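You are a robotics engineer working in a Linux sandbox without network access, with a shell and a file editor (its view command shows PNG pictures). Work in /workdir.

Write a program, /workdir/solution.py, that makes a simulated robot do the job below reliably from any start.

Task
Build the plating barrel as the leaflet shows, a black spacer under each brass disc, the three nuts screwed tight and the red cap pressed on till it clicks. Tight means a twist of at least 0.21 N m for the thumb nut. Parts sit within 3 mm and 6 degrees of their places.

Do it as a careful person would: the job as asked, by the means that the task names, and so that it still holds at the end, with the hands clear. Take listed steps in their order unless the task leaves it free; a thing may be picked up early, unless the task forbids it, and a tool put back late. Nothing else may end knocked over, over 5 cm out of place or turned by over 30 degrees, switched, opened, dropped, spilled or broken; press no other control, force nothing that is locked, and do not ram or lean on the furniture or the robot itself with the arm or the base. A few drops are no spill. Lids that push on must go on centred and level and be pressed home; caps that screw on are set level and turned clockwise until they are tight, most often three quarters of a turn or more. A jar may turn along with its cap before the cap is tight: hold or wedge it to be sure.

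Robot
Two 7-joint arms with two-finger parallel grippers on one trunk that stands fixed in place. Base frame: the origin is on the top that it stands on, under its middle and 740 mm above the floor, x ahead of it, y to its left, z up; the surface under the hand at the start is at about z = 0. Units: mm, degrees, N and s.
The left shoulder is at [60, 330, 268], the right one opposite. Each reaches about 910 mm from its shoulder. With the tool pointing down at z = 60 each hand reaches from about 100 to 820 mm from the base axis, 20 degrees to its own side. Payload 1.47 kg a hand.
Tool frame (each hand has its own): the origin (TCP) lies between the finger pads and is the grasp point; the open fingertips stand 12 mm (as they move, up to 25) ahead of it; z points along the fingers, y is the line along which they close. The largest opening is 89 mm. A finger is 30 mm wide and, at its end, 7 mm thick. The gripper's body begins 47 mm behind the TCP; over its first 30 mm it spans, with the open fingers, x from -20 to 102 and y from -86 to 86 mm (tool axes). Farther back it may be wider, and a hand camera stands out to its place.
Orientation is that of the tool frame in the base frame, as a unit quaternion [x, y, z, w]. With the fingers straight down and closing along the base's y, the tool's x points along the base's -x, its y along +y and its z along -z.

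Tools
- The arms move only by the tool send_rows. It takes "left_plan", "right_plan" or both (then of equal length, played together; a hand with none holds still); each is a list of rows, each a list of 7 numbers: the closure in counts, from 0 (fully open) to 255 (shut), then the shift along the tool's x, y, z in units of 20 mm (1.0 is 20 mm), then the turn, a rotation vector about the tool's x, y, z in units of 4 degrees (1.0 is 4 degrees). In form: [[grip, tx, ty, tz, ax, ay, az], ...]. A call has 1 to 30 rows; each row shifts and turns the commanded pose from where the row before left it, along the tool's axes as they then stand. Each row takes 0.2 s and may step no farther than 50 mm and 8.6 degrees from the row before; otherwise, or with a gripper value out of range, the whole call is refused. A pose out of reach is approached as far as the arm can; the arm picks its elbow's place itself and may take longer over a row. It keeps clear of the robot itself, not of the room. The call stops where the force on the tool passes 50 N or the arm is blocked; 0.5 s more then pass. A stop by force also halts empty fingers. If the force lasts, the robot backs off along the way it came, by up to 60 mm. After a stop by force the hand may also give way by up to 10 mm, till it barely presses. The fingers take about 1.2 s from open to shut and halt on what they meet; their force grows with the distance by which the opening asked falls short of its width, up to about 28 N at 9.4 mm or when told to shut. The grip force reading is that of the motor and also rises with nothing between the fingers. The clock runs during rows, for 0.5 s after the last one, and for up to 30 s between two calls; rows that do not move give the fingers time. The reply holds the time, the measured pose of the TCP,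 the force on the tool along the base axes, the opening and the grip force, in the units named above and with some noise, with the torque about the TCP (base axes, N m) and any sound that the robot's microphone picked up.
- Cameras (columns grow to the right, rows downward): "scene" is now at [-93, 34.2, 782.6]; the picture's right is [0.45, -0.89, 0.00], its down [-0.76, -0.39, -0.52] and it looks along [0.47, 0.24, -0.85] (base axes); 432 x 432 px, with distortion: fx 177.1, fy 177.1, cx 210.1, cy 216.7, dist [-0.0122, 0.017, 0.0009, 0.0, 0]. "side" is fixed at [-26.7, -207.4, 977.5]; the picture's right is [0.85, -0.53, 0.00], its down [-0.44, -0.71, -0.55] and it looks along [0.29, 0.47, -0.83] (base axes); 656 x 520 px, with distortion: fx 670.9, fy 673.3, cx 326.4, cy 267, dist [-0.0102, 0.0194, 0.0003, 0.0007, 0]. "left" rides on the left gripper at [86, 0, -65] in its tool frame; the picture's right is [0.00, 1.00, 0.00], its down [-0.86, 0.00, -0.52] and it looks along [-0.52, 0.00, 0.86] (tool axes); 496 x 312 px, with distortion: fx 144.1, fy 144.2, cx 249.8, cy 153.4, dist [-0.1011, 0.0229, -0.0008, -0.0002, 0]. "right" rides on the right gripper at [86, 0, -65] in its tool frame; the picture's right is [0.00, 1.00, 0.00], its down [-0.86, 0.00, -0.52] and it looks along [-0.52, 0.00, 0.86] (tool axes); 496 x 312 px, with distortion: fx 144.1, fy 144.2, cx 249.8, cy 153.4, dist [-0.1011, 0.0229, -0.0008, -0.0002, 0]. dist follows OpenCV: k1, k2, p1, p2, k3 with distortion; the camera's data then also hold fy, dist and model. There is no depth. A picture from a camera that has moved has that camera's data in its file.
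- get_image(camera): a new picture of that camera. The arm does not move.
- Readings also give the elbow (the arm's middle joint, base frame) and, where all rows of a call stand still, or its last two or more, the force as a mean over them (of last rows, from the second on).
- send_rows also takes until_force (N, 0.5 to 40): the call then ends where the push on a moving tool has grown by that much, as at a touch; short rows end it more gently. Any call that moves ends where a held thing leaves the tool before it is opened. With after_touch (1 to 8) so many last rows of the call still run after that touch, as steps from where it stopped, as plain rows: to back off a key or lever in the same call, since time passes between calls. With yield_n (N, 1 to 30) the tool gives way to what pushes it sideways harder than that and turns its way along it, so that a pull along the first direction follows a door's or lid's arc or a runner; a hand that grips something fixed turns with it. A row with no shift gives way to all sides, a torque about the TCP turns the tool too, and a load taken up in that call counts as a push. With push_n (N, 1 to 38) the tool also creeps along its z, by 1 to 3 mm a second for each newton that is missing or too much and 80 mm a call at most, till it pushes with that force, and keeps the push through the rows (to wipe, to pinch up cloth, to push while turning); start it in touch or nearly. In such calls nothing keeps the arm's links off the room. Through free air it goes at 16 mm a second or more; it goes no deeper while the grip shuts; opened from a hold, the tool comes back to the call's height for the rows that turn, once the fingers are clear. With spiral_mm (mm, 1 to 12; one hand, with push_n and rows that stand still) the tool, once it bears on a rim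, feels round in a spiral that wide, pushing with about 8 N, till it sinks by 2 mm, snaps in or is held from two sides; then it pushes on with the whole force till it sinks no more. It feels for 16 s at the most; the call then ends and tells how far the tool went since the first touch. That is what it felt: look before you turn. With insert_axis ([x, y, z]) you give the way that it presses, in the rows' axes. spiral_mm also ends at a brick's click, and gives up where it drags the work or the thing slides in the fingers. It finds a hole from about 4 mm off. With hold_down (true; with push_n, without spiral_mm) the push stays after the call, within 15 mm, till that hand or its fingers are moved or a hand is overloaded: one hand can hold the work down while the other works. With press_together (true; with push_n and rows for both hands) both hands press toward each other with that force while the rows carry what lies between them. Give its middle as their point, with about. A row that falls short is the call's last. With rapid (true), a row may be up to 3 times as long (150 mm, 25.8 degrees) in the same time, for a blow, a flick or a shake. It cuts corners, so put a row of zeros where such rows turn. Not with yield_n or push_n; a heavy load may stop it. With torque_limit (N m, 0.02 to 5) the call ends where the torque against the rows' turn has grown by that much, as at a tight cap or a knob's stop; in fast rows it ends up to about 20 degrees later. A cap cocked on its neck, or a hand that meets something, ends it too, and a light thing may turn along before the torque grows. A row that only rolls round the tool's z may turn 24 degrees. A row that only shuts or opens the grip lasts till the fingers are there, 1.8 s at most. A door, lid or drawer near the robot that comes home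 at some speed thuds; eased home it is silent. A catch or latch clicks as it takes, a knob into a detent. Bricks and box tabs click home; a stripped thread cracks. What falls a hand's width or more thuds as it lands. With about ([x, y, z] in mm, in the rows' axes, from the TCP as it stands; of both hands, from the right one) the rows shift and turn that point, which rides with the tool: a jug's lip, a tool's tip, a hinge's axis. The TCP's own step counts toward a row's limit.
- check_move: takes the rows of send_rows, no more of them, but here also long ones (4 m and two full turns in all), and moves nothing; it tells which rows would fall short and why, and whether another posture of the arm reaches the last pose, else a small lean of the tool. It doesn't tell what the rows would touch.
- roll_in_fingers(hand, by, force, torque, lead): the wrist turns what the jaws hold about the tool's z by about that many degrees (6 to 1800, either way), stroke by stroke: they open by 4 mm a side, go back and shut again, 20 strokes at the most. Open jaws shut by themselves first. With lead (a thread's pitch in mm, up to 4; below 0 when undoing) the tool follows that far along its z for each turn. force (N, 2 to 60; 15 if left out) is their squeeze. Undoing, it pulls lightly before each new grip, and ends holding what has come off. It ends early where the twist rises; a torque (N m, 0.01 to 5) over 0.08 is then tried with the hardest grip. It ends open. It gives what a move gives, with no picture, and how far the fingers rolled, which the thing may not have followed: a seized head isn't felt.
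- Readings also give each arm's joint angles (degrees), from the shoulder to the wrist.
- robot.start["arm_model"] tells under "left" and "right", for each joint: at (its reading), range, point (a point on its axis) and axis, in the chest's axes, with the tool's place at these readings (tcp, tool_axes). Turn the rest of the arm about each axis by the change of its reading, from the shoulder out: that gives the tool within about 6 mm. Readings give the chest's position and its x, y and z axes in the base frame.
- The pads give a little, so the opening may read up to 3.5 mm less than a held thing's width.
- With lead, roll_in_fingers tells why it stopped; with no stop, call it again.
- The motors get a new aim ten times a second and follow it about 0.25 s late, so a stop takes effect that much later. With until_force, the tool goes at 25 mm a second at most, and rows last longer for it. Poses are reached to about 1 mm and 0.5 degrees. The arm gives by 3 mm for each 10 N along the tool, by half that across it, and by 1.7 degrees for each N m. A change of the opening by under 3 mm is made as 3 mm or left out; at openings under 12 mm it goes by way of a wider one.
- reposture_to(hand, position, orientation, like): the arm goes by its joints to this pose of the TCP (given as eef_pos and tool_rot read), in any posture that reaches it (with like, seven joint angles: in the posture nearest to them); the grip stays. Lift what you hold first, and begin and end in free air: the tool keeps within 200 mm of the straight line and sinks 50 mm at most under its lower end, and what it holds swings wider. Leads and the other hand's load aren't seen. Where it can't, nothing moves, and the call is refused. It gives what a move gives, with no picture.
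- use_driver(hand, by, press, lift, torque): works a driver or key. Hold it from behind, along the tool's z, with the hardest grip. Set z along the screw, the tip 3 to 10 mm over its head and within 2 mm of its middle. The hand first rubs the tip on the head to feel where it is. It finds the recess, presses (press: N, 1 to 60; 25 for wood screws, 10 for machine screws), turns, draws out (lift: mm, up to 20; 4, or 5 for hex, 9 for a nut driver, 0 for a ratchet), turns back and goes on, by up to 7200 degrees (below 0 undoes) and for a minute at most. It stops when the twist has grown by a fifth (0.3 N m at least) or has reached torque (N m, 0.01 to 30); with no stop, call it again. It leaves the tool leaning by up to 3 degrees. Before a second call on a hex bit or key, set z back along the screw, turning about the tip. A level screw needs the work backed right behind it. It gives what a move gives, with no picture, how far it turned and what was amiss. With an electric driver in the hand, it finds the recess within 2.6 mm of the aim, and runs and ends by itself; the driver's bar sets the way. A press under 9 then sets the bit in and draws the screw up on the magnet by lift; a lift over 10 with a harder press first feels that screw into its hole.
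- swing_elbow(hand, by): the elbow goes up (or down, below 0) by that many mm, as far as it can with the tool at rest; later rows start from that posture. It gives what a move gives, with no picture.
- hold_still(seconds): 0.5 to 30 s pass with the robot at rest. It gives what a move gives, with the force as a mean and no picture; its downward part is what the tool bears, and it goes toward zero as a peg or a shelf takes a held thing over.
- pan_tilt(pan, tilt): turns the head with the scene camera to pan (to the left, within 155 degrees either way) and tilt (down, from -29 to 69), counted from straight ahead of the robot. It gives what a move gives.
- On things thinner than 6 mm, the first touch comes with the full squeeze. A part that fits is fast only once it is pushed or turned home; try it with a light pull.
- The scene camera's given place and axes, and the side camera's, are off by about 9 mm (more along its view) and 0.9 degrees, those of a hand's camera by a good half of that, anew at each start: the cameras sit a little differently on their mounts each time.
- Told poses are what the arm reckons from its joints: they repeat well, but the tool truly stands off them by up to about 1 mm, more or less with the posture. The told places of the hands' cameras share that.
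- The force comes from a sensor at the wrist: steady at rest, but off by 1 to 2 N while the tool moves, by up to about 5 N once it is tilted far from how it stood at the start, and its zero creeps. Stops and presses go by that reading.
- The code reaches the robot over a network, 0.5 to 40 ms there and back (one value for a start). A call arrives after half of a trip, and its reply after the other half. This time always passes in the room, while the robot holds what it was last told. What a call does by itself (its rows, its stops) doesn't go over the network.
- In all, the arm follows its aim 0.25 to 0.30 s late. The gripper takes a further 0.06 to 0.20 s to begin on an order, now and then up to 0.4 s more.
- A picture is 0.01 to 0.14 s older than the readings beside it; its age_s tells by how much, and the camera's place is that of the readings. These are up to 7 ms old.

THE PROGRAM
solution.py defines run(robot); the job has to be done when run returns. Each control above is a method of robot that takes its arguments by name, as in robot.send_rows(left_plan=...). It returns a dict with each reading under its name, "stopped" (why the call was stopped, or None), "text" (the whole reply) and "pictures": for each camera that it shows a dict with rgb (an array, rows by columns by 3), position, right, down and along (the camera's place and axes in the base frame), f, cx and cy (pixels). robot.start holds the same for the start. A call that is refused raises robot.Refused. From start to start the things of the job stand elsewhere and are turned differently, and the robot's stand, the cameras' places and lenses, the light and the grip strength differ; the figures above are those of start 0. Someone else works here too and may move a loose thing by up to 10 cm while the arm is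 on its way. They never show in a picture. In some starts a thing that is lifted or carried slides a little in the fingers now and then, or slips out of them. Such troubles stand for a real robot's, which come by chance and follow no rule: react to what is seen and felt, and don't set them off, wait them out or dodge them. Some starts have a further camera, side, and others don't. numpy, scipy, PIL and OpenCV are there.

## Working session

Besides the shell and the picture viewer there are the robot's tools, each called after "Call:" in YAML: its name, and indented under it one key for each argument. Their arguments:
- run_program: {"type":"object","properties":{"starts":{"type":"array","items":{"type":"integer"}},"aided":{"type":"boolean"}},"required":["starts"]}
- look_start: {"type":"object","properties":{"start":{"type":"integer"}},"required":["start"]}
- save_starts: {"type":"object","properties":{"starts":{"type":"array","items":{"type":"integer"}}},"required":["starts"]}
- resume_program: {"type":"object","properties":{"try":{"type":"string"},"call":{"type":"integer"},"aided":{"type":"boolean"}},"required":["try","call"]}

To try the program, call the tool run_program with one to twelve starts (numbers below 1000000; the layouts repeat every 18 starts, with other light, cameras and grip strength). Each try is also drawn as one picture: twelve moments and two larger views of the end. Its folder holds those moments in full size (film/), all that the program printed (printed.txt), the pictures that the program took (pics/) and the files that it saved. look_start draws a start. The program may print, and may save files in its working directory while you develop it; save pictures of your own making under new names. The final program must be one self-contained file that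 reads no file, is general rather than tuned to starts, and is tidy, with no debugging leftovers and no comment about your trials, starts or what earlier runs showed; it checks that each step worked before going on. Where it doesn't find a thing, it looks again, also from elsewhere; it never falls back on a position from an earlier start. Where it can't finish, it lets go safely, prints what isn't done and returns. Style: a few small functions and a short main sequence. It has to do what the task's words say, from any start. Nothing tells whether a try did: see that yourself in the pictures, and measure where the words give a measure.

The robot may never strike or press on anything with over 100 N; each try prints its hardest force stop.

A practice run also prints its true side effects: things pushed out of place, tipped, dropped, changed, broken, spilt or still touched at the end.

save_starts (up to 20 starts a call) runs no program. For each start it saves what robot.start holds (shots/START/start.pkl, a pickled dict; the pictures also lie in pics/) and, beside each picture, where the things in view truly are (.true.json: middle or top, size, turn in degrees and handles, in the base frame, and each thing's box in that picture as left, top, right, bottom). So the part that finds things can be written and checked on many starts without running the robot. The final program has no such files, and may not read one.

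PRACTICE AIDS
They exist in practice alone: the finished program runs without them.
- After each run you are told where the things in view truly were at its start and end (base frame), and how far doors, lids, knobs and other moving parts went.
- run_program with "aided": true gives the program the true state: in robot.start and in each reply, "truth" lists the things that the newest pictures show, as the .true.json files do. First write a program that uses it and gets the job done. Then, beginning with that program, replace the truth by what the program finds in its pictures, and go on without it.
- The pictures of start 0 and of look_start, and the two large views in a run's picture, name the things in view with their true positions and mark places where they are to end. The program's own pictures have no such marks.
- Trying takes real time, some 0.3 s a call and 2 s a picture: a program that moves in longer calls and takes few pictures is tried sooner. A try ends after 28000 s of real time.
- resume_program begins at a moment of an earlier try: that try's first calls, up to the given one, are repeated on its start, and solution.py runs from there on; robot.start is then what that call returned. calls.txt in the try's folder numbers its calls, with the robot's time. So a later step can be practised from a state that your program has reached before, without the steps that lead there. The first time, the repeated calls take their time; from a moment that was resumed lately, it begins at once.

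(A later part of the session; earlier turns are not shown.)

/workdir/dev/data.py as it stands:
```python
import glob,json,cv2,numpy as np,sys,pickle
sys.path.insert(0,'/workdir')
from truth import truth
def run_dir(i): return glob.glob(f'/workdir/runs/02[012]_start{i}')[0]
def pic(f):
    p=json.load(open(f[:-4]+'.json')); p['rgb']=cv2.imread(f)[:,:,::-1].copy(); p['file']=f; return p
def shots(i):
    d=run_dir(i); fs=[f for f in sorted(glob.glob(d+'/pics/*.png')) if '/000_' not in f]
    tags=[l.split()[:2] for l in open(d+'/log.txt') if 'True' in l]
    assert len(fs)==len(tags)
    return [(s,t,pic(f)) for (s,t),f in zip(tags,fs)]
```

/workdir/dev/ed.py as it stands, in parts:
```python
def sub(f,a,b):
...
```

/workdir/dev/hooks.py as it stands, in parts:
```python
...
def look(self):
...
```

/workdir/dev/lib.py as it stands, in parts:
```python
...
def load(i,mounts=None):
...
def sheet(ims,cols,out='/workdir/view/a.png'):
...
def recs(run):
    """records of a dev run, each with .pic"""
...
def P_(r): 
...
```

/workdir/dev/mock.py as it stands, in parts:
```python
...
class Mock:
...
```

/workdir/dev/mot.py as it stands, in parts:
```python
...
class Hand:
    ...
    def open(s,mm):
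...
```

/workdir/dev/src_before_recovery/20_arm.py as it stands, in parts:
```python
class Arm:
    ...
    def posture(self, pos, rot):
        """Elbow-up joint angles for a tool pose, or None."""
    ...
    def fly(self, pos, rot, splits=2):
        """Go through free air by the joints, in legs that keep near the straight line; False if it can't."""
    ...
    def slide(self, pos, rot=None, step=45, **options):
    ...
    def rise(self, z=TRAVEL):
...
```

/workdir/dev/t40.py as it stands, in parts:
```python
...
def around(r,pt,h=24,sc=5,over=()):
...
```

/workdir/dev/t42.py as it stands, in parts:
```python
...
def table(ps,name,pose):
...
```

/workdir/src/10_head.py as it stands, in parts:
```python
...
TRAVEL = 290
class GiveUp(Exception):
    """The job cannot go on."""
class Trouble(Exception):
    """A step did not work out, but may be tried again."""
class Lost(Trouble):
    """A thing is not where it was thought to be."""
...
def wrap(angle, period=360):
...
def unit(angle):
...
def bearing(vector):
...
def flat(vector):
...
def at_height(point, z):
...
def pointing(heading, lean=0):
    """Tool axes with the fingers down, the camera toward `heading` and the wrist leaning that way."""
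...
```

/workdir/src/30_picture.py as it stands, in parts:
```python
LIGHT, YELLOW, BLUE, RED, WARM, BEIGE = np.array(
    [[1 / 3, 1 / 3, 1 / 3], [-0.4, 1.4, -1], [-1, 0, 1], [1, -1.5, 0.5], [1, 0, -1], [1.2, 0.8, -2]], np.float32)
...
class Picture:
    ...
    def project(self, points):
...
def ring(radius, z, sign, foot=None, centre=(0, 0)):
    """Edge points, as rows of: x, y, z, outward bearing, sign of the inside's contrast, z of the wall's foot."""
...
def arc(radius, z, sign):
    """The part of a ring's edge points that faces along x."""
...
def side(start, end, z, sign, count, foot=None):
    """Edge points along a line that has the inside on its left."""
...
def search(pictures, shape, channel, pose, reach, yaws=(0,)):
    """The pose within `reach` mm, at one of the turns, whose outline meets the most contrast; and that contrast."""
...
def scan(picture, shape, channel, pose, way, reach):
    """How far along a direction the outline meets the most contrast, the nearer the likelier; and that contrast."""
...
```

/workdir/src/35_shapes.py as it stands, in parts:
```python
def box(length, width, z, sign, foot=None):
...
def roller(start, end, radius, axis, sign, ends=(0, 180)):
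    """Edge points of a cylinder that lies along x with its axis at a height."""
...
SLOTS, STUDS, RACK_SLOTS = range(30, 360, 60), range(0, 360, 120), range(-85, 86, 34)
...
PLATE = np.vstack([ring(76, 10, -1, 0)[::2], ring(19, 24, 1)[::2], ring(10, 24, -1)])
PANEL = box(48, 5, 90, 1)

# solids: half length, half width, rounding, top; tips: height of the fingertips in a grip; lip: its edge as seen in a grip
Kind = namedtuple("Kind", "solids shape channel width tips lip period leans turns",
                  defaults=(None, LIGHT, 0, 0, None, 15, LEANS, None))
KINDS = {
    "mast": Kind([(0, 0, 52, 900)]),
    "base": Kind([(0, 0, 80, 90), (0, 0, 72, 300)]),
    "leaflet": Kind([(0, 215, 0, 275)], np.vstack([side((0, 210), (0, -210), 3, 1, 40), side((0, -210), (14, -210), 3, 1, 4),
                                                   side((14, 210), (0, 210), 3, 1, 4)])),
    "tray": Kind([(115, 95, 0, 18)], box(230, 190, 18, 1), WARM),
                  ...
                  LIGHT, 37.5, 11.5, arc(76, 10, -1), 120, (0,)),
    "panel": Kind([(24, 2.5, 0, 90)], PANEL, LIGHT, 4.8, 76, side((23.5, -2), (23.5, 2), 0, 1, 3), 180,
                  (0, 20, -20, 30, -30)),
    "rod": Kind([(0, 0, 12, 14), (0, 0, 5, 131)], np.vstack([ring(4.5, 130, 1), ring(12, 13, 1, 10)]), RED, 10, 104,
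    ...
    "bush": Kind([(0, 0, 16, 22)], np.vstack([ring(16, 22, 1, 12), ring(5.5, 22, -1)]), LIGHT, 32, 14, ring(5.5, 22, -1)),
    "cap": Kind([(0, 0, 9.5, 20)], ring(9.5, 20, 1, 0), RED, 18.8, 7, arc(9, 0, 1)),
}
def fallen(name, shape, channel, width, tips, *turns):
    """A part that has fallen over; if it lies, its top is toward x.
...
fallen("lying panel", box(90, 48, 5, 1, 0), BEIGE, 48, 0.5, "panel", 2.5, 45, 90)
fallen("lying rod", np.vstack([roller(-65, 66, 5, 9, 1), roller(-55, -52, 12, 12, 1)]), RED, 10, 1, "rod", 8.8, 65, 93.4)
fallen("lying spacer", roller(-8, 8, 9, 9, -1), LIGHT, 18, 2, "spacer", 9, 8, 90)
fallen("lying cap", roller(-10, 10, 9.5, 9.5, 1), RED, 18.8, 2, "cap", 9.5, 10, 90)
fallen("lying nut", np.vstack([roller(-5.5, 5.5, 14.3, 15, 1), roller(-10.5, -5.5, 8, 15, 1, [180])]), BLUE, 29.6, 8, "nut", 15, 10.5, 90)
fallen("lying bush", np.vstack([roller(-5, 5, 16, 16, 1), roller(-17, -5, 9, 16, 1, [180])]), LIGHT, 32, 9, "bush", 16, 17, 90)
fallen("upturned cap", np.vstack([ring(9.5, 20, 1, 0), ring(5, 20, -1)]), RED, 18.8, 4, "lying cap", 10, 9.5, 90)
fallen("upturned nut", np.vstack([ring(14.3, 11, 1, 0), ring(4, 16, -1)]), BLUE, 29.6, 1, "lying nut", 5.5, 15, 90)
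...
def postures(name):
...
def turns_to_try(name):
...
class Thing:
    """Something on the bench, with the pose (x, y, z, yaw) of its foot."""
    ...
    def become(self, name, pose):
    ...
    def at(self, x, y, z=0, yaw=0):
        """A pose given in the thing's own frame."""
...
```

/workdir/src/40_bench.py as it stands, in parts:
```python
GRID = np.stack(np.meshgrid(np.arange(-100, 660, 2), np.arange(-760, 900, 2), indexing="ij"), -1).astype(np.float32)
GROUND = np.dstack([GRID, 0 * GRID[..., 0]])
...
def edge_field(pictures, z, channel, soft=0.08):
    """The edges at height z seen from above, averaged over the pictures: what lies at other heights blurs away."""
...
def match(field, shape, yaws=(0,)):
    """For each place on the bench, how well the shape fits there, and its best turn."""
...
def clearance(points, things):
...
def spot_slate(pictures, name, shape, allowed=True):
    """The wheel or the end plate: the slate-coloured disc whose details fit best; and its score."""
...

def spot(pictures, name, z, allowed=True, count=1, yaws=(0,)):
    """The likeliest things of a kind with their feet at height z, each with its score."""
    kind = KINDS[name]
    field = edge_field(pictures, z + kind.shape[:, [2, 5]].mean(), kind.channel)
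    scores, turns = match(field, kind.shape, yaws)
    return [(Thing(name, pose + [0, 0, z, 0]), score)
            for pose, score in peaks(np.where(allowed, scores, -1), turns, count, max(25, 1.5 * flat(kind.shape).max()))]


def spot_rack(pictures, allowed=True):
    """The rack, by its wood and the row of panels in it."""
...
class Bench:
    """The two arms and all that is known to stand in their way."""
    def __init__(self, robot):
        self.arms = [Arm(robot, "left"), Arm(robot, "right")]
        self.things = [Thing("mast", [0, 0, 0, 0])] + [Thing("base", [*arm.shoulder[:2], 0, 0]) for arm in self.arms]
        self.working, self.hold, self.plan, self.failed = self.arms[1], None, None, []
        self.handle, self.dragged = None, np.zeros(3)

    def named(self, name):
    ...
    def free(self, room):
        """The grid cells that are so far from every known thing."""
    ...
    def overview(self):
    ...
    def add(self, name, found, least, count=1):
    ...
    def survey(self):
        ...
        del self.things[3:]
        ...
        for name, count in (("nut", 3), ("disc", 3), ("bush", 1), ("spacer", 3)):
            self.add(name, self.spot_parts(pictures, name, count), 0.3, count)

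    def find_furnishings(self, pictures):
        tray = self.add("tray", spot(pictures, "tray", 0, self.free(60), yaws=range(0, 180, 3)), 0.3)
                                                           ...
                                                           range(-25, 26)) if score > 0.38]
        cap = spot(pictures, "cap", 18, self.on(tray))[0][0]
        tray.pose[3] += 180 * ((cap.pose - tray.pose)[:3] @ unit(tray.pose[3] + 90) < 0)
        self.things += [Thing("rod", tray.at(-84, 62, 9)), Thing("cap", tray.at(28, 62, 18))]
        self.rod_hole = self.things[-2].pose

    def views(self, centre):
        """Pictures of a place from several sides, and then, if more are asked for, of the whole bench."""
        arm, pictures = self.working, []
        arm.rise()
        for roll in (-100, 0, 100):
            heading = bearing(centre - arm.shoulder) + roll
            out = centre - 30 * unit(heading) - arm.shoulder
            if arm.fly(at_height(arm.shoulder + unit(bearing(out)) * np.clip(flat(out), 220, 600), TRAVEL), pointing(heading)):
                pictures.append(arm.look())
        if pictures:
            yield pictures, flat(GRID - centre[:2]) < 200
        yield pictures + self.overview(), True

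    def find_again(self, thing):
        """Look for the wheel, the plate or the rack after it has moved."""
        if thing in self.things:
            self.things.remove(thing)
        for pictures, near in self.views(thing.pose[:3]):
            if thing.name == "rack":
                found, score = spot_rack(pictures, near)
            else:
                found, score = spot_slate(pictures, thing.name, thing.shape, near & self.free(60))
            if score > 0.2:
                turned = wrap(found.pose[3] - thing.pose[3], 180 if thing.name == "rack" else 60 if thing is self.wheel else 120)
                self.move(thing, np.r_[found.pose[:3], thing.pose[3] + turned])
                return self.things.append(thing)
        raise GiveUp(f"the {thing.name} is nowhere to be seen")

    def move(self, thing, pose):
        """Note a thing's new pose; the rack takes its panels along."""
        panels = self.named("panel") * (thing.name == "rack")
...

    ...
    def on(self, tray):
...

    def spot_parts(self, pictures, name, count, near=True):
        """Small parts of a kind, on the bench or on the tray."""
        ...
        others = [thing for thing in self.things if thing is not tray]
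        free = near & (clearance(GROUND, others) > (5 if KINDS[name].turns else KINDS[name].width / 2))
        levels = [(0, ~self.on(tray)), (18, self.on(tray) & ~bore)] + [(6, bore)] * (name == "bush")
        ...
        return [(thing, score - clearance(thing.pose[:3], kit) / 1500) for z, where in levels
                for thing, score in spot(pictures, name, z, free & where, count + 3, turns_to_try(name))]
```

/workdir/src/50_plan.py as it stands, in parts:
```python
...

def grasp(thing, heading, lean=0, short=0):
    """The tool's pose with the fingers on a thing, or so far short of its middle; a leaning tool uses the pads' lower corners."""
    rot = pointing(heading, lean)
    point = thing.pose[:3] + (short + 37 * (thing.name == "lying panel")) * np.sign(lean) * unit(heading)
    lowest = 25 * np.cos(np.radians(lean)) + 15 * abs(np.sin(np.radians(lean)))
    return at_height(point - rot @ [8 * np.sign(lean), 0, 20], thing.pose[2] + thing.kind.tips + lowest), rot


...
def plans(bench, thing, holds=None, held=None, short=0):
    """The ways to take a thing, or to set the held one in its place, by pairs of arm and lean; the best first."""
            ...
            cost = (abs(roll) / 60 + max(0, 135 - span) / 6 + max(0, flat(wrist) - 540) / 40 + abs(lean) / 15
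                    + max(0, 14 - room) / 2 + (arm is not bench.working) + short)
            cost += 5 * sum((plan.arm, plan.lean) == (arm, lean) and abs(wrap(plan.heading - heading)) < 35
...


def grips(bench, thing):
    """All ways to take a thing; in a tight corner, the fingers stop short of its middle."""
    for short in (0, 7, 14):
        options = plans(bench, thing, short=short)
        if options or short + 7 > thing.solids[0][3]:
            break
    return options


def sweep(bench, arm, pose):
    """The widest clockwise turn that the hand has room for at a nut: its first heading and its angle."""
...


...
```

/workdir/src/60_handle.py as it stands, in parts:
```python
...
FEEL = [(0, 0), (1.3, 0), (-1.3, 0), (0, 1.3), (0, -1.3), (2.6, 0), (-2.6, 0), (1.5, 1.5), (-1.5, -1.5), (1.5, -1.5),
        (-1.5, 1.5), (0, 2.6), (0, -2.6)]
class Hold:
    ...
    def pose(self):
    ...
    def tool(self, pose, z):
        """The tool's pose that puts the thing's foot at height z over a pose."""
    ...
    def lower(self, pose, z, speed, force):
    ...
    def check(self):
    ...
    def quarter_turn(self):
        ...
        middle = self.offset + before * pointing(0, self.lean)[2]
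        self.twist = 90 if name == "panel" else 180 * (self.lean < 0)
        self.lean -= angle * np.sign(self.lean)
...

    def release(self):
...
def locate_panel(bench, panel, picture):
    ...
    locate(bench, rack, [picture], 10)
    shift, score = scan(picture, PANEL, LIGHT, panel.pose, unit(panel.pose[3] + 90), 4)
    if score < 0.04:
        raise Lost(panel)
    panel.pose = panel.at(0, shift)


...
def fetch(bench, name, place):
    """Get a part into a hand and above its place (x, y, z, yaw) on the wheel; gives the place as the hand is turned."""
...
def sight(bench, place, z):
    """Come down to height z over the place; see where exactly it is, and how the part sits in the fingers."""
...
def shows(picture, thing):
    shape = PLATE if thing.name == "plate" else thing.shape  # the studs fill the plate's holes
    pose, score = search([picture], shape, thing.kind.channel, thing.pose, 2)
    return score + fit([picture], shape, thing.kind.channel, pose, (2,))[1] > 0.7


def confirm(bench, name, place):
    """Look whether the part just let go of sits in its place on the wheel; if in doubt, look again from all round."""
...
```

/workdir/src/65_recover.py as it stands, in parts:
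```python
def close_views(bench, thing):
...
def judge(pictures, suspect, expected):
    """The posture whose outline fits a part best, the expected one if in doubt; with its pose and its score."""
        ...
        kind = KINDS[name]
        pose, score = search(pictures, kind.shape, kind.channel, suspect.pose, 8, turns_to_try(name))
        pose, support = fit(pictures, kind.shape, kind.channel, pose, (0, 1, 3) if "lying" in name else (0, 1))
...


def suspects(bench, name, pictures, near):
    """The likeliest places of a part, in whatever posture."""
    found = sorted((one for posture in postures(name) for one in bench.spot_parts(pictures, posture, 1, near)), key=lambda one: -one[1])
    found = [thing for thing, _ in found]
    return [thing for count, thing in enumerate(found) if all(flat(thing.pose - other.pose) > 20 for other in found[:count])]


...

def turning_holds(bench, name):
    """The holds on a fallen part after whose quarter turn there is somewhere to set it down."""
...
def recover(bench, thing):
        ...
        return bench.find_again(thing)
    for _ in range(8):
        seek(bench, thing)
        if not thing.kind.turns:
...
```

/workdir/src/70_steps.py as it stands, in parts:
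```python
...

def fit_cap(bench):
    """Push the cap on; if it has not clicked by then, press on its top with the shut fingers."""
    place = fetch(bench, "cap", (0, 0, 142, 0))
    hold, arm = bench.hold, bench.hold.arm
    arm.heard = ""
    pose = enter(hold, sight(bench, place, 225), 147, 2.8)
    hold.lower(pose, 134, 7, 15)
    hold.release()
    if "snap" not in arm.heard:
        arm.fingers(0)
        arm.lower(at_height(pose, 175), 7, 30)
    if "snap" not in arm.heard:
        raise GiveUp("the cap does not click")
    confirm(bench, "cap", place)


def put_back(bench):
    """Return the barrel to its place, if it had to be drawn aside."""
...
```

```bash
cd /workdir; python3 - <<'E'
import sys; sys.path.insert(0,'dev')
from ed import sub
sub('src/35_shapes.py','''PANEL = box(48, 5, 90, 1)
''','''PANEL = box(48, 5, 90, 1)
UPRIGHTS = np.array([[x, 2.5 * way, z, 90 * way, 1, z] for x in (-23, 23) for way in (-1, 1) for z in range(30, 90, 12)])
''')
sub('src/35_shapes.py','''Kind([(24, 2.5, 0, 90)], PANEL, LIGHT, 4.8, 76, side((23.5, -2), (23.5, 2), 0, 1, 3), 180,
                  (0, 20, -20, 30, -30)),''','''Kind([(24, 2.5, 0, 90)], np.vstack([PANEL, UPRIGHTS]), LIGHT, 4.8, 76, side((23.5, -2), (23.5, 2), 0, 1, 3),
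                  180, (0, 20, -20, 30, -30)),''')
sub('src/35_shapes.py','''fallen("lying rod"''','''fallen("lying edgewise panel", box(90, 5, 48, 1), LIGHT, 4.8, 15, "panel", 24, 45, 90)
fallen("lying rod"''')
sub('src/35_shapes.py','np.vstack([ring(9.5, 20, 1, 0), ring(5, 20, -1)])','ring(5, 20, -1)')
sub('src/60_handle.py','scan(picture, PANEL, LIGHT, panel.pose','scan(picture, panel.shape, LIGHT, panel.pose')
sub('src/60_handle.py','''    if score < 0.04:
        raise Lost(panel)''','''    if score < 0.03:
        raise Lost(panel)''')
sub('src/60_handle.py','''    shape = PLATE if thing.name == "plate" else thing.shape  # the studs fill the plate's holes
''','''    shape = {"plate": PLATE, "panel": PANEL}.get(thing.name, thing.shape)  # what the wheel leaves in sight of them
''')
sub('src/60_handle.py','''self.twist = 90 if name == "panel" else 180 * (self.lean < 0)''','''self.twist = 90 if self.thing.name == "lying panel" else 180 * (self.lean < 0)''')
# grips in tight corners
sub('src/50_plan.py','''def grasp(thing, heading, lean=0, short=0):
    """The tool's pose with the fingers on a thing, or so far short of its middle; a leaning tool uses the pads' lower corners."""
    rot = pointing(heading, lean)
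    point = thing.pose[:3] + (short + 37 * (thing.name == "lying panel")) * np.sign(lean) * unit(heading)
''','''def grasp(thing, heading, lean=0, short=0):
    """The tool's pose with the fingers on a thing; a leaning tool uses the pads' lower corners, unless it stops short."""
    rot = pointing(heading, lean)
    point = thing.pose[:3] + 37 * thing.name.endswith(" panel") * np.sign(lean) * unit(heading)
''')
sub('src/50_plan.py','rot @ [8 * np.sign(lean), 0, 20]','rot @ [(8 - short) * np.sign(lean), 0, 20]')
s=open('src/50_plan.py').read()
a=s.index('def grips'); b=s.index('def sweep')
s=s[:a]+'''def grips(bench, thing):
    """All ways to take a thing; in a tight corner, the pads' far edges only just reach past its middle."""
    leans = (1, -1, 20, -20) if thing.solids[0][3] > 15 else (1, -1)
    options = plans(bench, thing)
    for short in (13, 18) * (0 < flat(thing.shape).max() < 20):
        options = options or plans(bench, thing, product(bench.arms, leans), short=short)
    return options


'''+s[b:]
s=s.replace('(arm is not bench.working) + short)','(arm is not bench.working) + short / 2)').replace('(0 < flat(thing.shape).max() < 20)','bool(flat(thing.shape).max() < 25)')
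open('src/50_plan.py','w').write(s)
# what was there from the beginning is not a lost part
sub('src/40_bench.py','''def spot(pictures, name, z, allowed=True, count=1, yaws=(0,)):
    """The likeliest things of a kind with their feet at height z, each with its score."""
    kind = KINDS[name]
    field = edge_field(pictures, z + kind.shape[:, [2, 5]].mean(), kind.channel)
    scores, turns = match(field, kind.shape, yaws)
''','''def spot(pictures, name, z, allowed=True, count=1, yaws=(0,), earlier=None):
    """The likeliest things of a kind with their feet at height z, each with its score.

    earlier: older pictures, and the cells in which whatever they show does not count."""
    kind = KINDS[name]
    z_edges = z + kind.shape[:, [2, 5]].mean()
    scores, turns = match(edge_field(pictures, z_edges, kind.channel), kind.shape, yaws)
    if earlier:
        old = match(edge_field(earlier[0], z_edges, kind.channel), kind.shape, yaws)[0]
        scores = scores - earlier[1] * np.maximum(cv2.dilate(old, np.ones((5, 5))), 0)
''')
sub('src/40_bench.py','''count + 3, turns_to_try(name))]''','''count + 3, turns_to_try(name), self.earlier)]''')
sub('src/40_bench.py','''        self.handle, self.dragged = None, np.zeros(3)''','''        self.handle, self.dragged, self.earlier = None, np.zeros(3), None''')
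sub('src/40_bench.py','''            self.add(name, self.spot_parts(pictures, name, count), 0.3, count)
''','''            self.add(name, self.spot_parts(pictures, name, count), 0.3, count)
        self.earlier = pictures, clearance(GROUND, [thing for thing in self.things if thing.kind.width]) > 5
''')
sub('src/65_recover.py','found = [thing for thing, _ in found]','found = [thing for thing, score in found if score > 0.08]')
sub('src/65_recover.py','suspect.pose, 8, turns_to_try(name))','suspect.pose, 3 if name in ("rod", "panel") else 8, turns_to_try(name))')
E
cat > dev/t47.py <<'E'
from lib import *
from mock import Mock
from t42 import table
R=recs('036_start4')
for ks,name,pt in (((57,58,59),'cap',(440,244,0,0)),((63,64,65),'cap',(440,240,0,0)),((25,26,27),'spacer',(126,70,0,0)),((32,33,34),'nut',(160,-116,0,0)),((38,39,40),'nut',(136,-116,0,0)),((50,51,52),'nut',(140,-120,0,0)),((70,71,72),'bush',(420,322,0,0)),((76,77,78),'bush',(420,322,0,0)),((88,89,90),'bush',(420,320,0,0))):
    print(name,table([P_(R[k-1]) for k in ks],name,pt))
R=recs('036_start8'); before=[P_(r) for r in R[:20]]
for r in R[:20]: r.mount=[q for q in R[20:] if q.side==r.side][0].mount
for ks,name in (((30,31,32),'nut'),((61,62,63),'panel'),(range(61,74),'panel'),((78,79,80),'rod'),((118,119,120),'panel'),((114,115,116),'spacer')):
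    b=Bench(Mock(8)); b.things=[Thing(n,p) for n,p in R[20].things]; b.earlier=before,clearance(GROUND,[t for t in b.things if t.kind.width])>5
    b.things=[Thing(n,p) for n,p in R[ks[0]-1].things]; b.wheel=b.named('wheel')[0]; b.rod_hole=b.named('tray')[0].at(-84,62,9)
    ps=[P_(R[k-1]) for k in ks]; t0=time.time()
    F=sorted((o for n in postures(name) for o in b.spot_parts(ps,n,1)),key=lambda o:-o[1])
    print(name,list(ks),f"{time.time()-t0:.0f}s",*[f"\n    {th.name:22s}{th.pose.astype(int)} {s:.2f}" for th,s in F[:5]])
E
cd dev; python3 t47.py
```

```text
cap cap 0.45+0.24=0.70 | lying 0.52+0.52=1.03 y88 | uptur 0.13+0.24=0.36
cap cap 0.54+0.40=0.94 | lying 0.53+0.50=1.03 y346 | uptur 0.48+0.46=0.93
spacer space 0.86+0.73=1.59 | lying 0.77+0.54=1.31 y39
nut nut 0.31+0.30=0.61 | lying 0.57+0.65=1.22 y0 | uptur 0.23+0.25=0.48
nut nut 0.68+0.54=1.22 | lying 0.41+0.28=0.69 y303 | uptur 0.73+0.82=1.55
nut nut 0.75+0.76=1.51 | lying 0.48+0.31=0.78 y213 | uptur 0.67+0.53=1.20
bush bush 0.12+0.19=0.31 | lying 0.39+0.57=0.96 y91 | uptur 0.12+0.24=0.36
bush bush 0.34+0.40=0.74 | lying 0.23+0.25=0.48 y16 | uptur 0.84+0.69=1.53
bush bush 0.77+0.85=1.63 | lying 0.34+0.32=0.67 y185 | uptur 0.40+0.49=0.90
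nut [30, 31, 32] 8s 
    lying nut             [ 404 -232    0  216] 0.57 
    upturned nut          [ 404 -232    0    0] 0.46 
    nut                   [ 406 -232    0    0] 0.45 
    lying nut             [264 -10  18 216] 0.28 
    lying nut             [ 272 -130   18  264] 0.26
panel [61, 62, 63] 20s 
    lying edgewise panel  [330 -12   0 104] 0.29 
    lying edgewise panel  [458 246   0  88] 0.27 
    lying edgewise panel  [254 488   0  92] 0.23 
    lying edgewise panel  [456 146   0  88] 0.22 
    lying edgewise panel  [316  -6  18  72] 0.21
panel [61, 62, 63, 64, 65, 66, 67, 68, 69, 70, 71, 72, 73] 22s 
    lying edgewise panel  [252 488   0  92] 0.23 
    lying edgewise panel  [194 -58  18 100] 0.07 
    lying edgewise panel  [ 290 -100   18   56] 0.06 
    lying edgewise panel  [ 338 -192   18  164] 0.05 
    lying edgewise panel  [ 234 -236   18  152] 0.05
rod [78, 79, 80] 11s 
    lying rod             [280 -32  18  16] 0.23 
    rod                   [294 -24   9 285] 0.12 
    lying rod             [184 -58  18 192] 0.12 
    lying rod             [ 370 -174    0  328] 0.08 
    lying rod             [ 356 -180   18  308] 0.04
panel [118, 119, 120] 20s 
    lying edgewise panel  [254 486   0  96] 0.35 
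    lying edgewise panel  [458 248   0  88] 0.29 
    lying edgewise panel  [302  56   0  84] 0.27 
    lying edgewise panel  [318  -8  18  72] 0.25 
    lying edgewise panel  [456 154   0  88] 0.20
spacer [114, 115, 116] 5s 
    spacer                [346  -2   0   0] 0.78 
    lying spacer          [346   0   0 276] 0.70 
    spacer                [ 110 -116    0    0] 0.56 
    lying spacer          [ 112 -118    0   12] 0.55 
    lying spacer          [148  68   0  48] 0.50
```

```bash
cd /workdir/dev; cat > t41.py <<'E'
from t40 import *
R=recs('036_start4'); ims=[]
for n in ('upturned cap','cap'):
  ps=[P_(R[k-1]) for k in (63,64,65)]; k=KINDS[n]
  p,s=search(ps,k.shape,k.channel,np.array([440,240,0,0.]),8); print(p,s,[ (search([q],k.shape,k.channel,p,6)) for q in ps])
  ims+=[around(R[j-1],(439,241,10),20,6,[(k.shape,p)]) for j in (63,64,65)]
for q in ps:
    c=q.project(np.array([439,241,20.])).astype(int); print((q.colours[c[1],c[0]-12:c[0]+13]@RED).round(2))
sheet(ims,6)
E
python3 t41.py
```

```text
[442. 239.   0.   0.] 0.47631023247757165 [(array([439., 240.,   0.,   0.]), np.float64(0.8038422497881901)), (array([442., 239.,   0.,   0.]), np.float64(0.7932893161907262)), (array([444., 238.,   0.,   0.]), np.float64(0.6849194532370371))]
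[440. 239.   0.   0.] 0.5420782785893216 [(array([439., 240.,   0.,   0.]), np.float64(0.8926455350620899)), (array([441., 239.,   0.,   0.]), np.float64(0.48219194619222255)), (array([444., 238.,   0.,   0.]), np.float64(0.4613045473026003))]
[-0.    0.01  0.03  0.07  0.16  0.31  0.43  0.44  0.37  0.26  0.17  0.13  0.11  0.11  0.13  0.2   0.32  0.49  0.55  0.5   0.34  0.18  0.08  0.02  0.03]
[0.02 0.02 0.02 0.03 0.06 0.15 0.27 0.37 0.39 0.35 0.28 0.21 0.15 0.12 0.13 0.16 0.23 0.34 0.45 0.5  0.47 0.34 0.19 0.08 0.03]
[-0.01 -0.    0.02  0.03  0.07  0.15  0.23  0.3   0.35  0.35  0.33  0.31  0.28  0.27  0.29  0.34  0.39  0.45  0.49  0.49  0.44  0.34  0.2   0.09  0.03]
```

View /workdir/view/a.png

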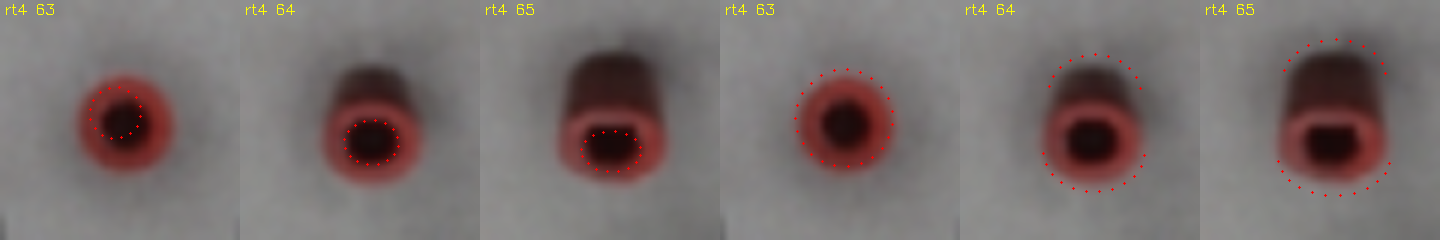

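```bash
cd /workdir; grep -rhoE '\{[^{}]*cap[^{}]*\}' shots/*/pics/*.true.json start0/pics/*.json 2>/dev/null | head -3; python3 - <<'E'
import sys; sys.path.insert(0,'dev')
from lib import *
import os
seen=set()
for run in sorted(os.listdir('runs')):
    if not os.path.exists(f'runs/{run}/pics.pkl'): continue
    for r in pickle.load(open(f'runs/{run}/pics.pkl','rb')):
        T=r['truth'] or []
        T=T['things'] if isinstance(T,dict) else T
        for t in T:
            k=(t['name'],tuple(t['size']))
            if k not in seen: seen.add(k); print(run,t)
E
```

```text
023_start13 {'name': 'barrel gear wheel', 'centre': [211.0, -166.0, 65.0], 'size': [162.0, 161.0, 131.0], 'yaw': 89.0, 'tilt': 0, 'foot_top_z': [0.0, 131.0]}
023_start13 {'name': 'punched panel', 'centre': [136.0, 39.0, 53.0], 'size': [48.0, 5.0, 90.0], 'yaw': -110.0, 'tilt': 0, 'foot_top_z': [8.0, 98.0]}
023_start13 {'name': 'contact rod', 'centre': [360.0, -334.0, 74.0], 'size': [24.0, 24.0, 131.0], 'yaw': -92.0, 'tilt': 0, 'foot_top_z': [9.0, 140.0]}
023_start13 {'name': 'spacer', 'centre': [407.0, -62.0, 8.0], 'size': [18.0, 18.0, 16.0], 'yaw': 72.0, 'tilt': 0, 'foot_top_z': [0.0, 16.0]}
023_start13 {'name': 'contact disc', 'centre': [145.0, -489.0, 4.0], 'size': [36.0, 36.0, 8.0], 'yaw': 87.0, 'tilt': 0, 'foot_top_z': [0.0, 8.0]}
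023_start13 {'name': 'end plate', 'centre': [465.0, 174.0, 12.0], 'size': [152.0, 152.0, 24.0], 'yaw': -179.0, 'tilt': 0, 'foot_top_z': [0.0, 24.0]}
023_start13 {'name': 'bearing bush', 'centre': [427.0, -113.0, 11.0], 'size': [32.0, 32.0, 22.0], 'yaw': 113.0, 'tilt': 0, 'foot_top_z': [0.0, 22.0]}
026_start13 {'name': 'thumb nut', 'centre': [230.0, -497.0, 26.0], 'size': [30.0, 30.0, 16.0], 'yaw': -92.0, 'tilt': 0, 'foot_top_z': [18.0, 34.0]}
026_start13 {'name': 'rod cap', 'centre': [356.0, -446.0, 28.0], 'size': [19.0, 19.0, 16.0], 'yaw': -92.0, 'tilt': 0, 'foot_top_z': [20.0, 36.0]}
026_start13 {'name': 'parts board', 'centre': [295.0, -415.0, 13.0], 'size': [230.0, 190.0, 26.0], 'yaw': -92.0, 'tilt': 0, 'foot_top_z': [0.0, 26.0]}
026_start13 {'name': 'large masking plug', 'centre': [232.0, -700.0, 29.0], 'size': [23.0, 23.0, 41.0], 'yaw': -90.0, 'tilt': 0, 'foot_top_z': [8.0, 49.0]}
026_start13 {'name': 'plug holder', 'centre': [295.0, -700.0, 11.0], 'size': [50.0, 176.0, 22.0], 'yaw': -90.0, 'tilt': 0, 'foot_top_z': [0.0, 22.0]}
026_start13 {'name': 'small masking plug', 'centre': [358.0, -700.0, 29.0], 'size': [18.0, 18.0, 41.0], 'yaw': -90.0, 'tilt': 0, 'foot_top_z': [8.0, 49.0]}Traceback (most recent call last):
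  File "<stdin>", line 11, in <module>
KeyError: 'size'
```

```bash
cd /workdir; grep -l snap runs/*/moves.txt; for f in $(grep -l snap runs/*/moves.txt); do grep -B7 -A4 snap $f | cut -c1-170; done; python3 - <<'E'
import pickle,glob
for f in sorted(glob.glob('runs/0[23]*/pics.pkl')):
    last=None
    for r in pickle.load(open(f,'rb')):
        for t in r['truth'] or []:
            if isinstance(t,dict) and 'cap' in t['name'] and t.get('foot_top_z')!=last: last=t.get('foot_top_z'); print(f,r['n'],t)
E
```

```text
runs/026_start13/pics.pkl 8 {'name': 'rod cap', 'centre': [356.0, -446.0, 28.0], 'size': [19.0, 19.0, 16.0], 'yaw': -92.0, 'tilt': 0, 'foot_top_z': [20.0, 36.0]}
runs/027_start13/pics.pkl 8 {'name': 'rod cap', 'centre': [356.0, -446.0, 28.0], 'size': [19.0, 19.0, 16.0], 'yaw': -92.0, 'tilt': 0, 'foot_top_z': [20.0, 36.0]}
runs/028_start13/pics.pkl 8 {'name': 'rod cap', 'centre': [356.0, -446.0, 28.0], 'size': [19.0, 19.0, 16.0], 'yaw': -92.0, 'tilt': 0, 'foot_top_z': [20.0, 36.0]}
runs/029_start13/pics.pkl 1 {'name': 'rod cap', 'centre': [356.0, -446.0, 28.0], 'size': [19.0, 19.0, 16.0], 'yaw': -92.0, 'tilt': 0, 'foot_top_z': [20.0, 36.0]}
runs/030_start13/pics.pkl 1 {'name': 'rod cap', 'centre': [356.0, -446.0, 28.0], 'size': [19.0, 19.0, 16.0], 'yaw': -92.0, 'tilt': 0, 'foot_top_z': [20.0, 36.0]}
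```

```bash
cd /workdir; grep -il "snap\|click" runs/*/*.txt | head; for f in runs/0{26,27,28,29,30}_start13; do ls $f | tr '\n' ' '; echo; grep -i -B3 -A3 "snap\|click" $f/printed.txt $f/log.txt 2>/dev/null | cut -c1-230 | head -20; done; ls -t dev/x*.py; cat dev/x4.py | head -50
```

```text
runs/003_start0/printed.txt
runs/004_start0/printed.txt
runs/017_start0/printed.txt
calls.txt film film.png log.txt model.pkl moves.txt pics pics.pkl printed.txt solution.py step15.pkl step16.pkl step17.pkl 
calls.txt film film.png log.txt model.pkl moves.txt pics pics.pkl printed.txt solution.py step15.pkl 
calls.txt film film.png log.txt model.pkl moves.txt pics pics.pkl printed.txt solution.py step15.pkl step16.pkl step17.pkl step18.pkl 
calls.txt film film.png log.txt model.pkl moves.txt pics pics.pkl printed.txt solution.py 
calls.txt film film.png log.txt model.pkl moves.txt pics pics.pkl printed.txt solution.py 
dev/x7.py
dev/x6.py
dev/x5.py
dev/x4.py
dev/x3.py
dev/x2.py
dev/x1.py
MODE='A'
def persist(bench,step,*details):
    restore(bench,*RESUME); arm=bench.working=bench.arms[1]; arm.grip=255.
    pose=np.array([159,-134,117,0.]); 
    def st(tag):
        arm.look(); log(tag,'wheel',true_near('wheel',bench.wheel.pose)[[0,1,3]],'nut',true_near('nut',pose)[[0,1,3]],'F',arm.force,'T',arm.torque.tolist(),'z',arm.pos[2],'h',round(bearing(arm.rot[:,0])),'op',arm.opening,DEV['t'])
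    first,angle=sweep(bench,arm,pose)
    def regrip(z=147,ahead=40):
        arm.fingers(40); arm.roll(-wrap(first - bearing(arm.rot[:, 0]) - angle / 2) - angle / 2+ahead); arm.slide(at_height(pose,z),step=5); st('open'); arm.fingers(0)
    st('start'); regrip()
    EXP(arm,st,regrip)
    raise Trouble('dev')
def EXP(arm,st,regrip):
    arm.send([[255,0,0,0,0,0,0]]*4,push_n=6); st('push')
    for step in (2,2,4,8,16):
        r=arm.roll(32,step,push_n=6); st(f'roll {step} {r.get("heard")}')
    regrip()
    arm.send([[255,0,0,0,0,0,0]]*4,push_n=6); st('push')
    for lim in (0.4,0.35,0.3,0.25):
        r=arm.roll(32,4,push_n=6,torque_limit=lim); st(f'lim {lim} {bool(r["stopped"])}')
        arm.roll(-1.5,push_n=6); st('back')
    regrip(ahead=200)
    for i in range(8):
        arm.roll(-3,push_n=6); st('undo')
```

```bash
cd /workdir; for r in 003 004 017; do echo == $r; grep -i -B6 -A5 "snap\|click" runs/${r}_start0/printed.txt | cut -c1-260 | tail -24; done; grep -n -i -B12 -A14 "cap" runs/017_start0/solution.py | tail -50
```

```text
== 003
40 74.8 0.0 35.4 [375.8 449.8 294.7]
0 88.8 0.1 36.5 [375.8 449.8 294.7]
{'stopped': None, 'text': "left hand would fall short: row 1 (row 1: the arm would meet the robot's body; short by 0.0 mm and 24.0 degrees; another posture of the arm reaches the last pose)", 'left hand would fall short': "row 1 (row 1: the arm would meet the 
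{'stopped': None, 'text': 'every row is in reach', 'every row is in reach': '', 'pictures': {}}
{'stopped': None, 'text': 'left hand would fall short: row 1 (row 1: the arm is stretched; short by 262.0 mm and 0.0 degrees; no clear posture reaches the last pose from here)', 'left hand would fall short': 'row 1 (row 1: the arm is stretched; short by 262.0 
{'stopped': None, 'text': "left hand would fall short: row 1 (row 1: the arm would meet the robot's body; short by 193.0 mm and 0.0 degrees; no clear posture reaches the last pose from here)", 'left hand would fall short': "row 1 (row 1: the arm would meet the
snap 0 [479.4 400.1 249.6] [ 0.08696709  0.98762625 -0.01199546  0.12995082]
snap 1 [479.7 299.8 250.2] [ 0.17303201  0.97618061 -0.02200407  0.12902387]
snap 2 [440.7 380.3 170.2] [ 0.08697608  0.98772841 -0.01399615  0.12896454]
snap 3 [439.7 289.7 169.8] [ 0.16898893  0.97693601 -0.01999869  0.12899155]
snap 4 [350.7 130.9 248.6] [ 0.61203734  0.61503752 -0.35002135  0.35302153]
snap 5 [350.7 130.9 248.6] [ 0.61203734  0.61503752 -0.35002135  0.35302153]
snap 6 [350.7 130.9 248.6] [ 0.61203734  0.61503752 -0.35002135  0.35302153]
snap 7 [350.7 130.9 248.6] [ 0.61203734  0.61503752 -0.35002135  0.35302153]
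snap 8 [350.7 130.9 248.6] [ 0.61203734  0.61503752 -0.35002135  0.35302153]
== 004
snap 6 wheel [213.9 237.8 159.7] [1.    0.001 0.002 0.002]
snap 7 wheel [300.  236.8 164.9] [ 1.    -0.003 -0.001 -0.003]
snap 8 wheel [239.6 299.7 160.2] [ 0.924 -0.382  0.     0.002]
snap 9 wheel [299.5 237.4 164.6] [ 0.924 -0.382  0.001 -0.001]
snap 10 wheel [300.2 324.1 159.8] [ 0.707 -0.707 -0.001 -0.001]
snap 11 wheel [299.3 237.7 165.6] [ 0.707 -0.707 -0.001 -0.001]
snap 12 wheel [361.3 298.7 159.8] [-0.382  0.924 -0.001 -0.001]
snap 13 wheel [299.9 238.6 165. ] [-0.382  0.924 -0.001 -0.001]
snap 14 wheel [299.6 323.7 275.1] [-0.707  0.708 -0.001  0.002]
snap 15 wheel [214.5 237.3 274.7] [ 1.     0.002 -0.003  0.002]
snap 16 wheel [299.9 152.4 275.4] [0.707 0.707 0.002 0.   ]
snap 17 side [286.9 170.2 117.1] [-0.553  0.792  0.148  0.212]
snap 18 side [276.5 140.2 104.3] [-0.53   0.756  0.219  0.315]
snap 19 tray [ 287.8 -116.5   65.4] [ 0.707  0.707 -0.001  0.001]
snap 20 tray [287.6 -86.8  55. ] [ 0.707  0.707  0.    -0.001]
snap 21 tray [ 330.6 -124.    58.9] [ 0.707  0.707 -0.001  0.002]
snap 22 nut [ 353.6 -102.7  289. ] [ 0.705  0.71  -0.001 -0.002]
snap 23 nut [ 372.5 -108.5  246. ] [ 0.705  0.71  -0.001  0.002]
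snap 24 plate [303.6 436.7 245.6] [ 0.48   0.877  0.001 -0.001]
snap 25 plate [302.2 439.6 242.7] [ 0.469  0.883  0.001 -0.002]
snap 26 plate [294.  455.8 236.4] [ 0.426  0.905  0.001 -0.01 ]
snap 27 plate [294.  455.8 236.4] [ 0.43   0.903  0.001 -0.01 ]
snap 28 plate [292.7 456.3 238.3] [ 0.438  0.899  0.003 -0.014]
snap 29 plate [292.7 456.3 238.4] [ 0.438  0.899  0.003 -0.014]
== 017
put        t=76.7 [202.6 114.4  28.4] h=-65.1 F=[0.1 0.6 0.3] T=[-0.09, 0.0, 0.02] op=0.0 gf=22.5 st=None 
shut       t=84.1 [200.1 119.8  36.5] h=-0.1 F=[0. 0. 0.] T=[0.0, 0.0, 0.0] op=0.0 gf=16.3 st=None 
thread     t=90.6 [300.5 237.9 172.1] h=-0.1 F=[ 0.  -0.3  0.3] T=[0.03, -0.01, 0.0] op=0.0 gf=16.9 st=stopped in row 11 (left hand): the force on the tool changed by as much as was asked; the commanded pose now lies on the row's line, as far along as the tool
down       t=91.8 [300.9 237.4 172.1] h=-0.1 F=[-0.2 -0.1  0.6] T=[0.01, -0.01, 0.0] op=0.0 gf=16.5 st=stopped in row 3 (left hand): the force on the tool changed by as much as was asked; the commanded pose now lies on the row's line, as far along as the tool 
shut       t=102.6 [349.3 -57.3  49.8] h=89.8 F=[-0.1 -0.1  0. ] T=[0.01, -0.01, 0.01] op=18.8 gf=28.1 st=None 
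up         t=103.9 [349.8 -56.4 219.6] h=90.3 F=[0.  0.  0.2] T=[0.0, 0.0, 0.0] op=18.8 gf=27.9 st=None 
touch      t=110.1 [299.8 237.8 174.3] h=-0.3 F=[-0.3 -0.1 -1.3] T=[0.01, 0.02, 0.0] op=18.8 gf=28.2 st=stopped in row 9 (left hand): the force on the tool changed by as much as was asked; the commanded pose now lies on the row's line, as far along as the tool
push 6     t=111.5 [301.  237.3 171.4] h=-0.3 F=[-0.7  0.4  5.6] T=[0.06, 0.02, 0.0] op=18.8 gf=28.2 st=None 
push 10    t=112.8 [302.2 237.  171.7] h=-0.3 F=[-1.4  0.7 10.6] T=[0.09, 0.04, 0.01] op=18.8 gf=27.5 st=None 
push 14    t=114.2 [302.2 237.  171.7] h=-0.3 F=[-1.6  0.9 14.5] T=[0.11, 0.08, 0.02] op=18.8 gf=27.8 st=None 
push 18    t=115.5 [303.1 236.7 171.6] h=-0.3 F=[-1.4  1.  17.6] T=[0.11, 0.03, 0.01] op=18.8 gf=28.2 st=None 
push 22    t=116.8 [303.8 236.1 171.4] h=-0.3 F=[-1.2  0.9 20.9] T=[0.13, 0.0, 0.01] op=18.8 gf=27.2 st=None 
```

```bash
cd /workdir; grep -i -n "snap\|click" runs/017_start0/printed.txt | sed -e 's/st=stopped.*tool//' | cut -c1-400; grep -n "touch" runs/017_start0/printed.txt | tail -1 | cut -c 200-700; grep -A14 "^touch" runs/017_start0/printed.txt | tail -9 | cut -c1-140; cat runs/*/moves.txt | grep -oE "(thud|snap|click|crack)[a-z ]*" | sort | uniq -c
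```

```text
26:touch      t=110.1 [299.8 237.8 174.3] h=-0.3 F=[-0.3 -0.1 -1.3] T=[0.01, 0.02, 0.0] op=18.8 gf=28.2  got {'heard': 'snap'}
manded pose now lies on the row's line, as far along as the tool got {'heard': 'snap'}
touch      t=110.1 [299.8 237.8 174.3] h=-0.3 F=[-0.3 -0.1 -1.3] T=[0.01, 0.02, 0.0] op=18.8 gf=28.2 st=stopped in row 9 (left hand): the fo
push 6     t=111.5 [301.  237.3 171.4] h=-0.3 F=[-0.7  0.4  5.6] T=[0.06, 0.02, 0.0] op=18.8 gf=28.2 st=None 
push 10    t=112.8 [302.2 237.  171.7] h=-0.3 F=[-1.4  0.7 10.6] T=[0.09, 0.04, 0.01] op=18.8 gf=27.5 st=None 
push 14    t=114.2 [302.2 237.  171.7] h=-0.3 F=[-1.6  0.9 14.5] T=[0.11, 0.08, 0.02] op=18.8 gf=27.8 st=None 
push 18    t=115.5 [303.1 236.7 171.6] h=-0.3 F=[-1.4  1.  17.6] T=[0.11, 0.03, 0.01] op=18.8 gf=28.2 st=None 
push 22    t=116.8 [303.8 236.1 171.4] h=-0.3 F=[-1.2  0.9 20.9] T=[0.13, 0.0, 0.01] op=18.8 gf=27.2 st=None 
push 26    t=118.2 [305.1 235.9 171.7] h=-0.3 F=[-2.   1.5 26.4] T=[0.16, 0.07, 0.01] op=18.8 gf=28.1 st=None 
push 30    t=119.5 [305.7 236.  171.3] h=-0.3 F=[-1.8  1.  29.5] T=[0.1, 0.09, 0.01] op=18.8 gf=27.5 st=None 
      1 thud
     37 thud 
```

```bash
cd /workdir; python3 - <<'E'
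import sys; sys.path.insert(0,'dev')
from ed import sub
sub('src/35_shapes.py','Kind([(0, 0, 9.5, 20)], ring(9.5, 20, 1, 0), RED, 18.8, 7, arc(9, 0, 1))','Kind([(0, 0, 9.5, 16)], ring(9.5, 16, 1, 0), RED, 18.8, 5, arc(9, 0, 1))')
sub('src/35_shapes.py','roller(-10, 10, 9.5, 9.5, 1), RED, 18.8, 2, "cap", 9.5, 10, 90','roller(-8, 8, 9.5, 9.5, 1), RED, 18.8, 2, "cap", 9.5, 8, 90')
sub('src/35_shapes.py','ring(5, 20, -1), RED, 18.8, 4, "lying cap", 10, 9.5, 90','ring(5, 16, -1), RED, 18.8, 2, "lying cap", 8, 9.5, 90')
sub('src/40_bench.py','spot(pictures, "cap", 18, self.on(tray))','spot(pictures, "cap", 20, self.on(tray))')
sub('src/40_bench.py','tray.at(28, 62, 18)','tray.at(28, 62, 20)')
s=open('src/40_bench.py').read()
a=s.index('    def views('); b=s.index('    def move(')
s=s[:a]+'''    def views(self, centre):
        """Pictures of a place from several sides."""
        arm, pictures = self.working, []
        arm.rise()
        for roll in (-100, 0, 100):
            heading = bearing(centre - arm.shoulder) + roll
            out = centre - 30 * unit(heading) - arm.shoulder
            if arm.fly(at_height(arm.shoulder + unit(bearing(out)) * np.clip(flat(out), 220, 600), TRAVEL), pointing(heading)):
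                pictures.append(arm.look())
        return pictures

    def find_again(self, thing):
        """Look for the wheel, the plate or the rack after it has moved: first nearby, then all over the bench."""
        if thing in self.things:
            self.things.remove(thing)
        pictures = self.views(thing.pose[:3])
        for reach in (200, 2000):
            pictures += self.overview() if reach > 200 or not pictures else []
            near = flat(GRID - thing.pose[:2]) < reach
            if thing.name == "rack":
                found, score = spot_rack(pictures, near)
            else:
                found, score = spot_slate(pictures, thing.name, thing.shape, near & self.free(60))
            if score > 0.2:
                turned = wrap(found.pose[3] - thing.pose[3], 180 if thing.name == "rack" else 60 if thing is self.wheel else 120)
                self.move(thing, np.r_[found.pose[:3], thing.pose[3] + turned])
                return self.things.append(thing)
        raise GiveUp(f"the {thing.name} is nowhere to be seen")

'''+s[b:]
s=s.replace('def spot_parts(self, pictures, name, count, near=True):','def spot_parts(self, pictures, name, count):')
s=s.replace('free = near & (clearance(GROUND, others) > (5 if KINDS[name].turns else KINDS[name].width / 2))','free = clearance(GROUND, others) > (5 if KINDS[name].turns else KINDS[name].width / 2)')
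open('src/40_bench.py','w').write(s)

s=open('src/65_recover.py').read()
a=s.index('def suspects'); b=s.index('def turning_holds')
s=s[:a]+'''def suspects(bench, thing, laid):
    """Where a part may be: where it was just laid, or else where the pictures show something like it, in any posture."""
    if laid:
        yield thing
    pictures, tried = bench.views(thing.pose[:3]) + bench.overview(), []
    found = (one for name in postures(thing.name) for one in bench.spot_parts(pictures, name, 1))
    for suspect, score in sorted(found, key=lambda one: -one[1]):
        if score > 0.08 and len(tried) < 4 and all(flat(suspect.pose - pose) > 20 for pose in tried):
            tried.append(suspect.pose)
            yield suspect


def seek(bench, thing, laid):
    """Find a part that has been moved, dropped or laid down, and see how it lies."""
    if thing in bench.things:
        bench.things.remove(thing)
    for suspect in suspects(bench, thing, laid):
        name, pose, score = judge(close_views(bench, suspect) or bench.views(suspect.pose[:3]), suspect, thing.name)
        if score > 0.25:
            if suspect is thing and name == thing.name:  # its ends may look alike, but it lies as it was laid
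                pose[3] = thing.pose[3] + wrap(pose[3] - thing.pose[3], 180)
            thing.become(name, pose)
            return bench.things.append(thing)
    raise GiveUp(f"the {thing.name} is nowhere to be seen")


'''+s[b:]
s=s.replace('''    for _ in range(8):
        seek(bench, thing)''','''    for moves in range(8):
        seek(bench, thing, moves > 0)''')
open('src/65_recover.py','w').write(s)

s=open('src/70_steps.py').read()
a=s.index('def fit_cap'); b=s.index('def put_back')
s=s[:a]+'''def fit_cap(bench):
    """Push the cap onto the rod till it clicks and is home."""
    place = fetch(bench, "cap", (0, 0, 142, 0))
    hold, pose = bench.hold, sight(bench, place, 225)
    for shift in FEEL[:7]:
        aim, hold.arm.heard = pose + [*(hold.arm.rot @ [*shift, 0]), 0], ""
        hold.arm.slide(*hold.tool(aim, 156), step=20)
        hold.lower(aim, 128, 7, 20)
        hold.check()
        if "snap" in hold.arm.heard or hold.pose()[2] < 143.5:
            hold.release()
            return confirm(bench, "cap", place)
    raise Trouble("the cap does not click")


'''+s[b:]
open('src/70_steps.py','w').write(s)
E
cd dev; python3 - <<'E'
from lib import *
from t42 import table
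R=recs('036_start4')
for ks,name,pt in (((57,58,59),'cap',(440,244,0,0)),((63,64,65),'cap',(440,240,0,0))):
    print(name,table([P_(R[k-1]) for k in ks],name,pt))
R=recs('036_start8')
k=KINDS['lying edgewise panel']
for ch in (LIGHT,WARM,YELLOW): print(search([P_(R[j-1]) for j in (61,62,118,119)],k.shape,ch,np.array([252,488,0,0.]),8,turns_to_try('lying edgewise panel')))
k=KINDS['panel']
for run,js in (('036_start8',(21,60,117)),('034_start8',(43,44,46)),('024_start5',(43,69))):
  R=recs(run)
  for j in js:
    r=R[j-1]; rack=Thing('rack',[p for n,p in r.things if n=='rack'][0]); t=[t for t in r.truth if 'panel' in t['name'] and t['foot_top_z'][0]==8]
    o=[]
    for y in RACK_SLOTS:
        q=rack.at(0,y,8); pres=any(flat(np.array(x['centre'])-q[:3])<8 for x in t); d=abs((q[:3]-r.pos)@r.rot[:,1])
        if d<50: o.append(f"{'P' if pres else '-'}{d:.0f}:{search([P_(r)],k.shape,k.channel,q,3)[1]:.2f}")
    print(run,j,o)
E
```

```text
cap cap 0.61+0.41=1.01 | lying 0.70+0.58=1.28 y87 | uptur 0.00+0.25=0.25
cap cap 0.65+0.76=1.41 | lying 0.66+0.55=1.21 y346 | uptur 0.75+0.90=1.65
(array([254., 487.,   0.,  96.]), np.float64(0.5688820544606051))
(array([258., 485.,   0.,  96.]), np.float64(0.1067735320654786))
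(array([255., 493.,   0.,  96.]), np.float64(0.061042919745781625))
036_start8 21 ['P34:0.31', 'P0:0.44', 'P34:0.32']
036_start8 60 ['P35:0.34', 'P1:0.46', 'P33:0.34']
036_start8 117 ['-33:0.06', 'P1:0.46']
034_start8 43 ['P34:0.24', 'P0:0.43', 'P34:0.32']
034_start8 44 ['P34:0.38', 'P0:0.49', 'P34:0.34']
034_start8 46 ['-34:0.06', 'P0:0.41']
024_start5 43 ['P35:0.61', 'P1:0.72', 'P33:0.46']
024_start5 69 ['-35:0.10', 'P1:0.49']
```

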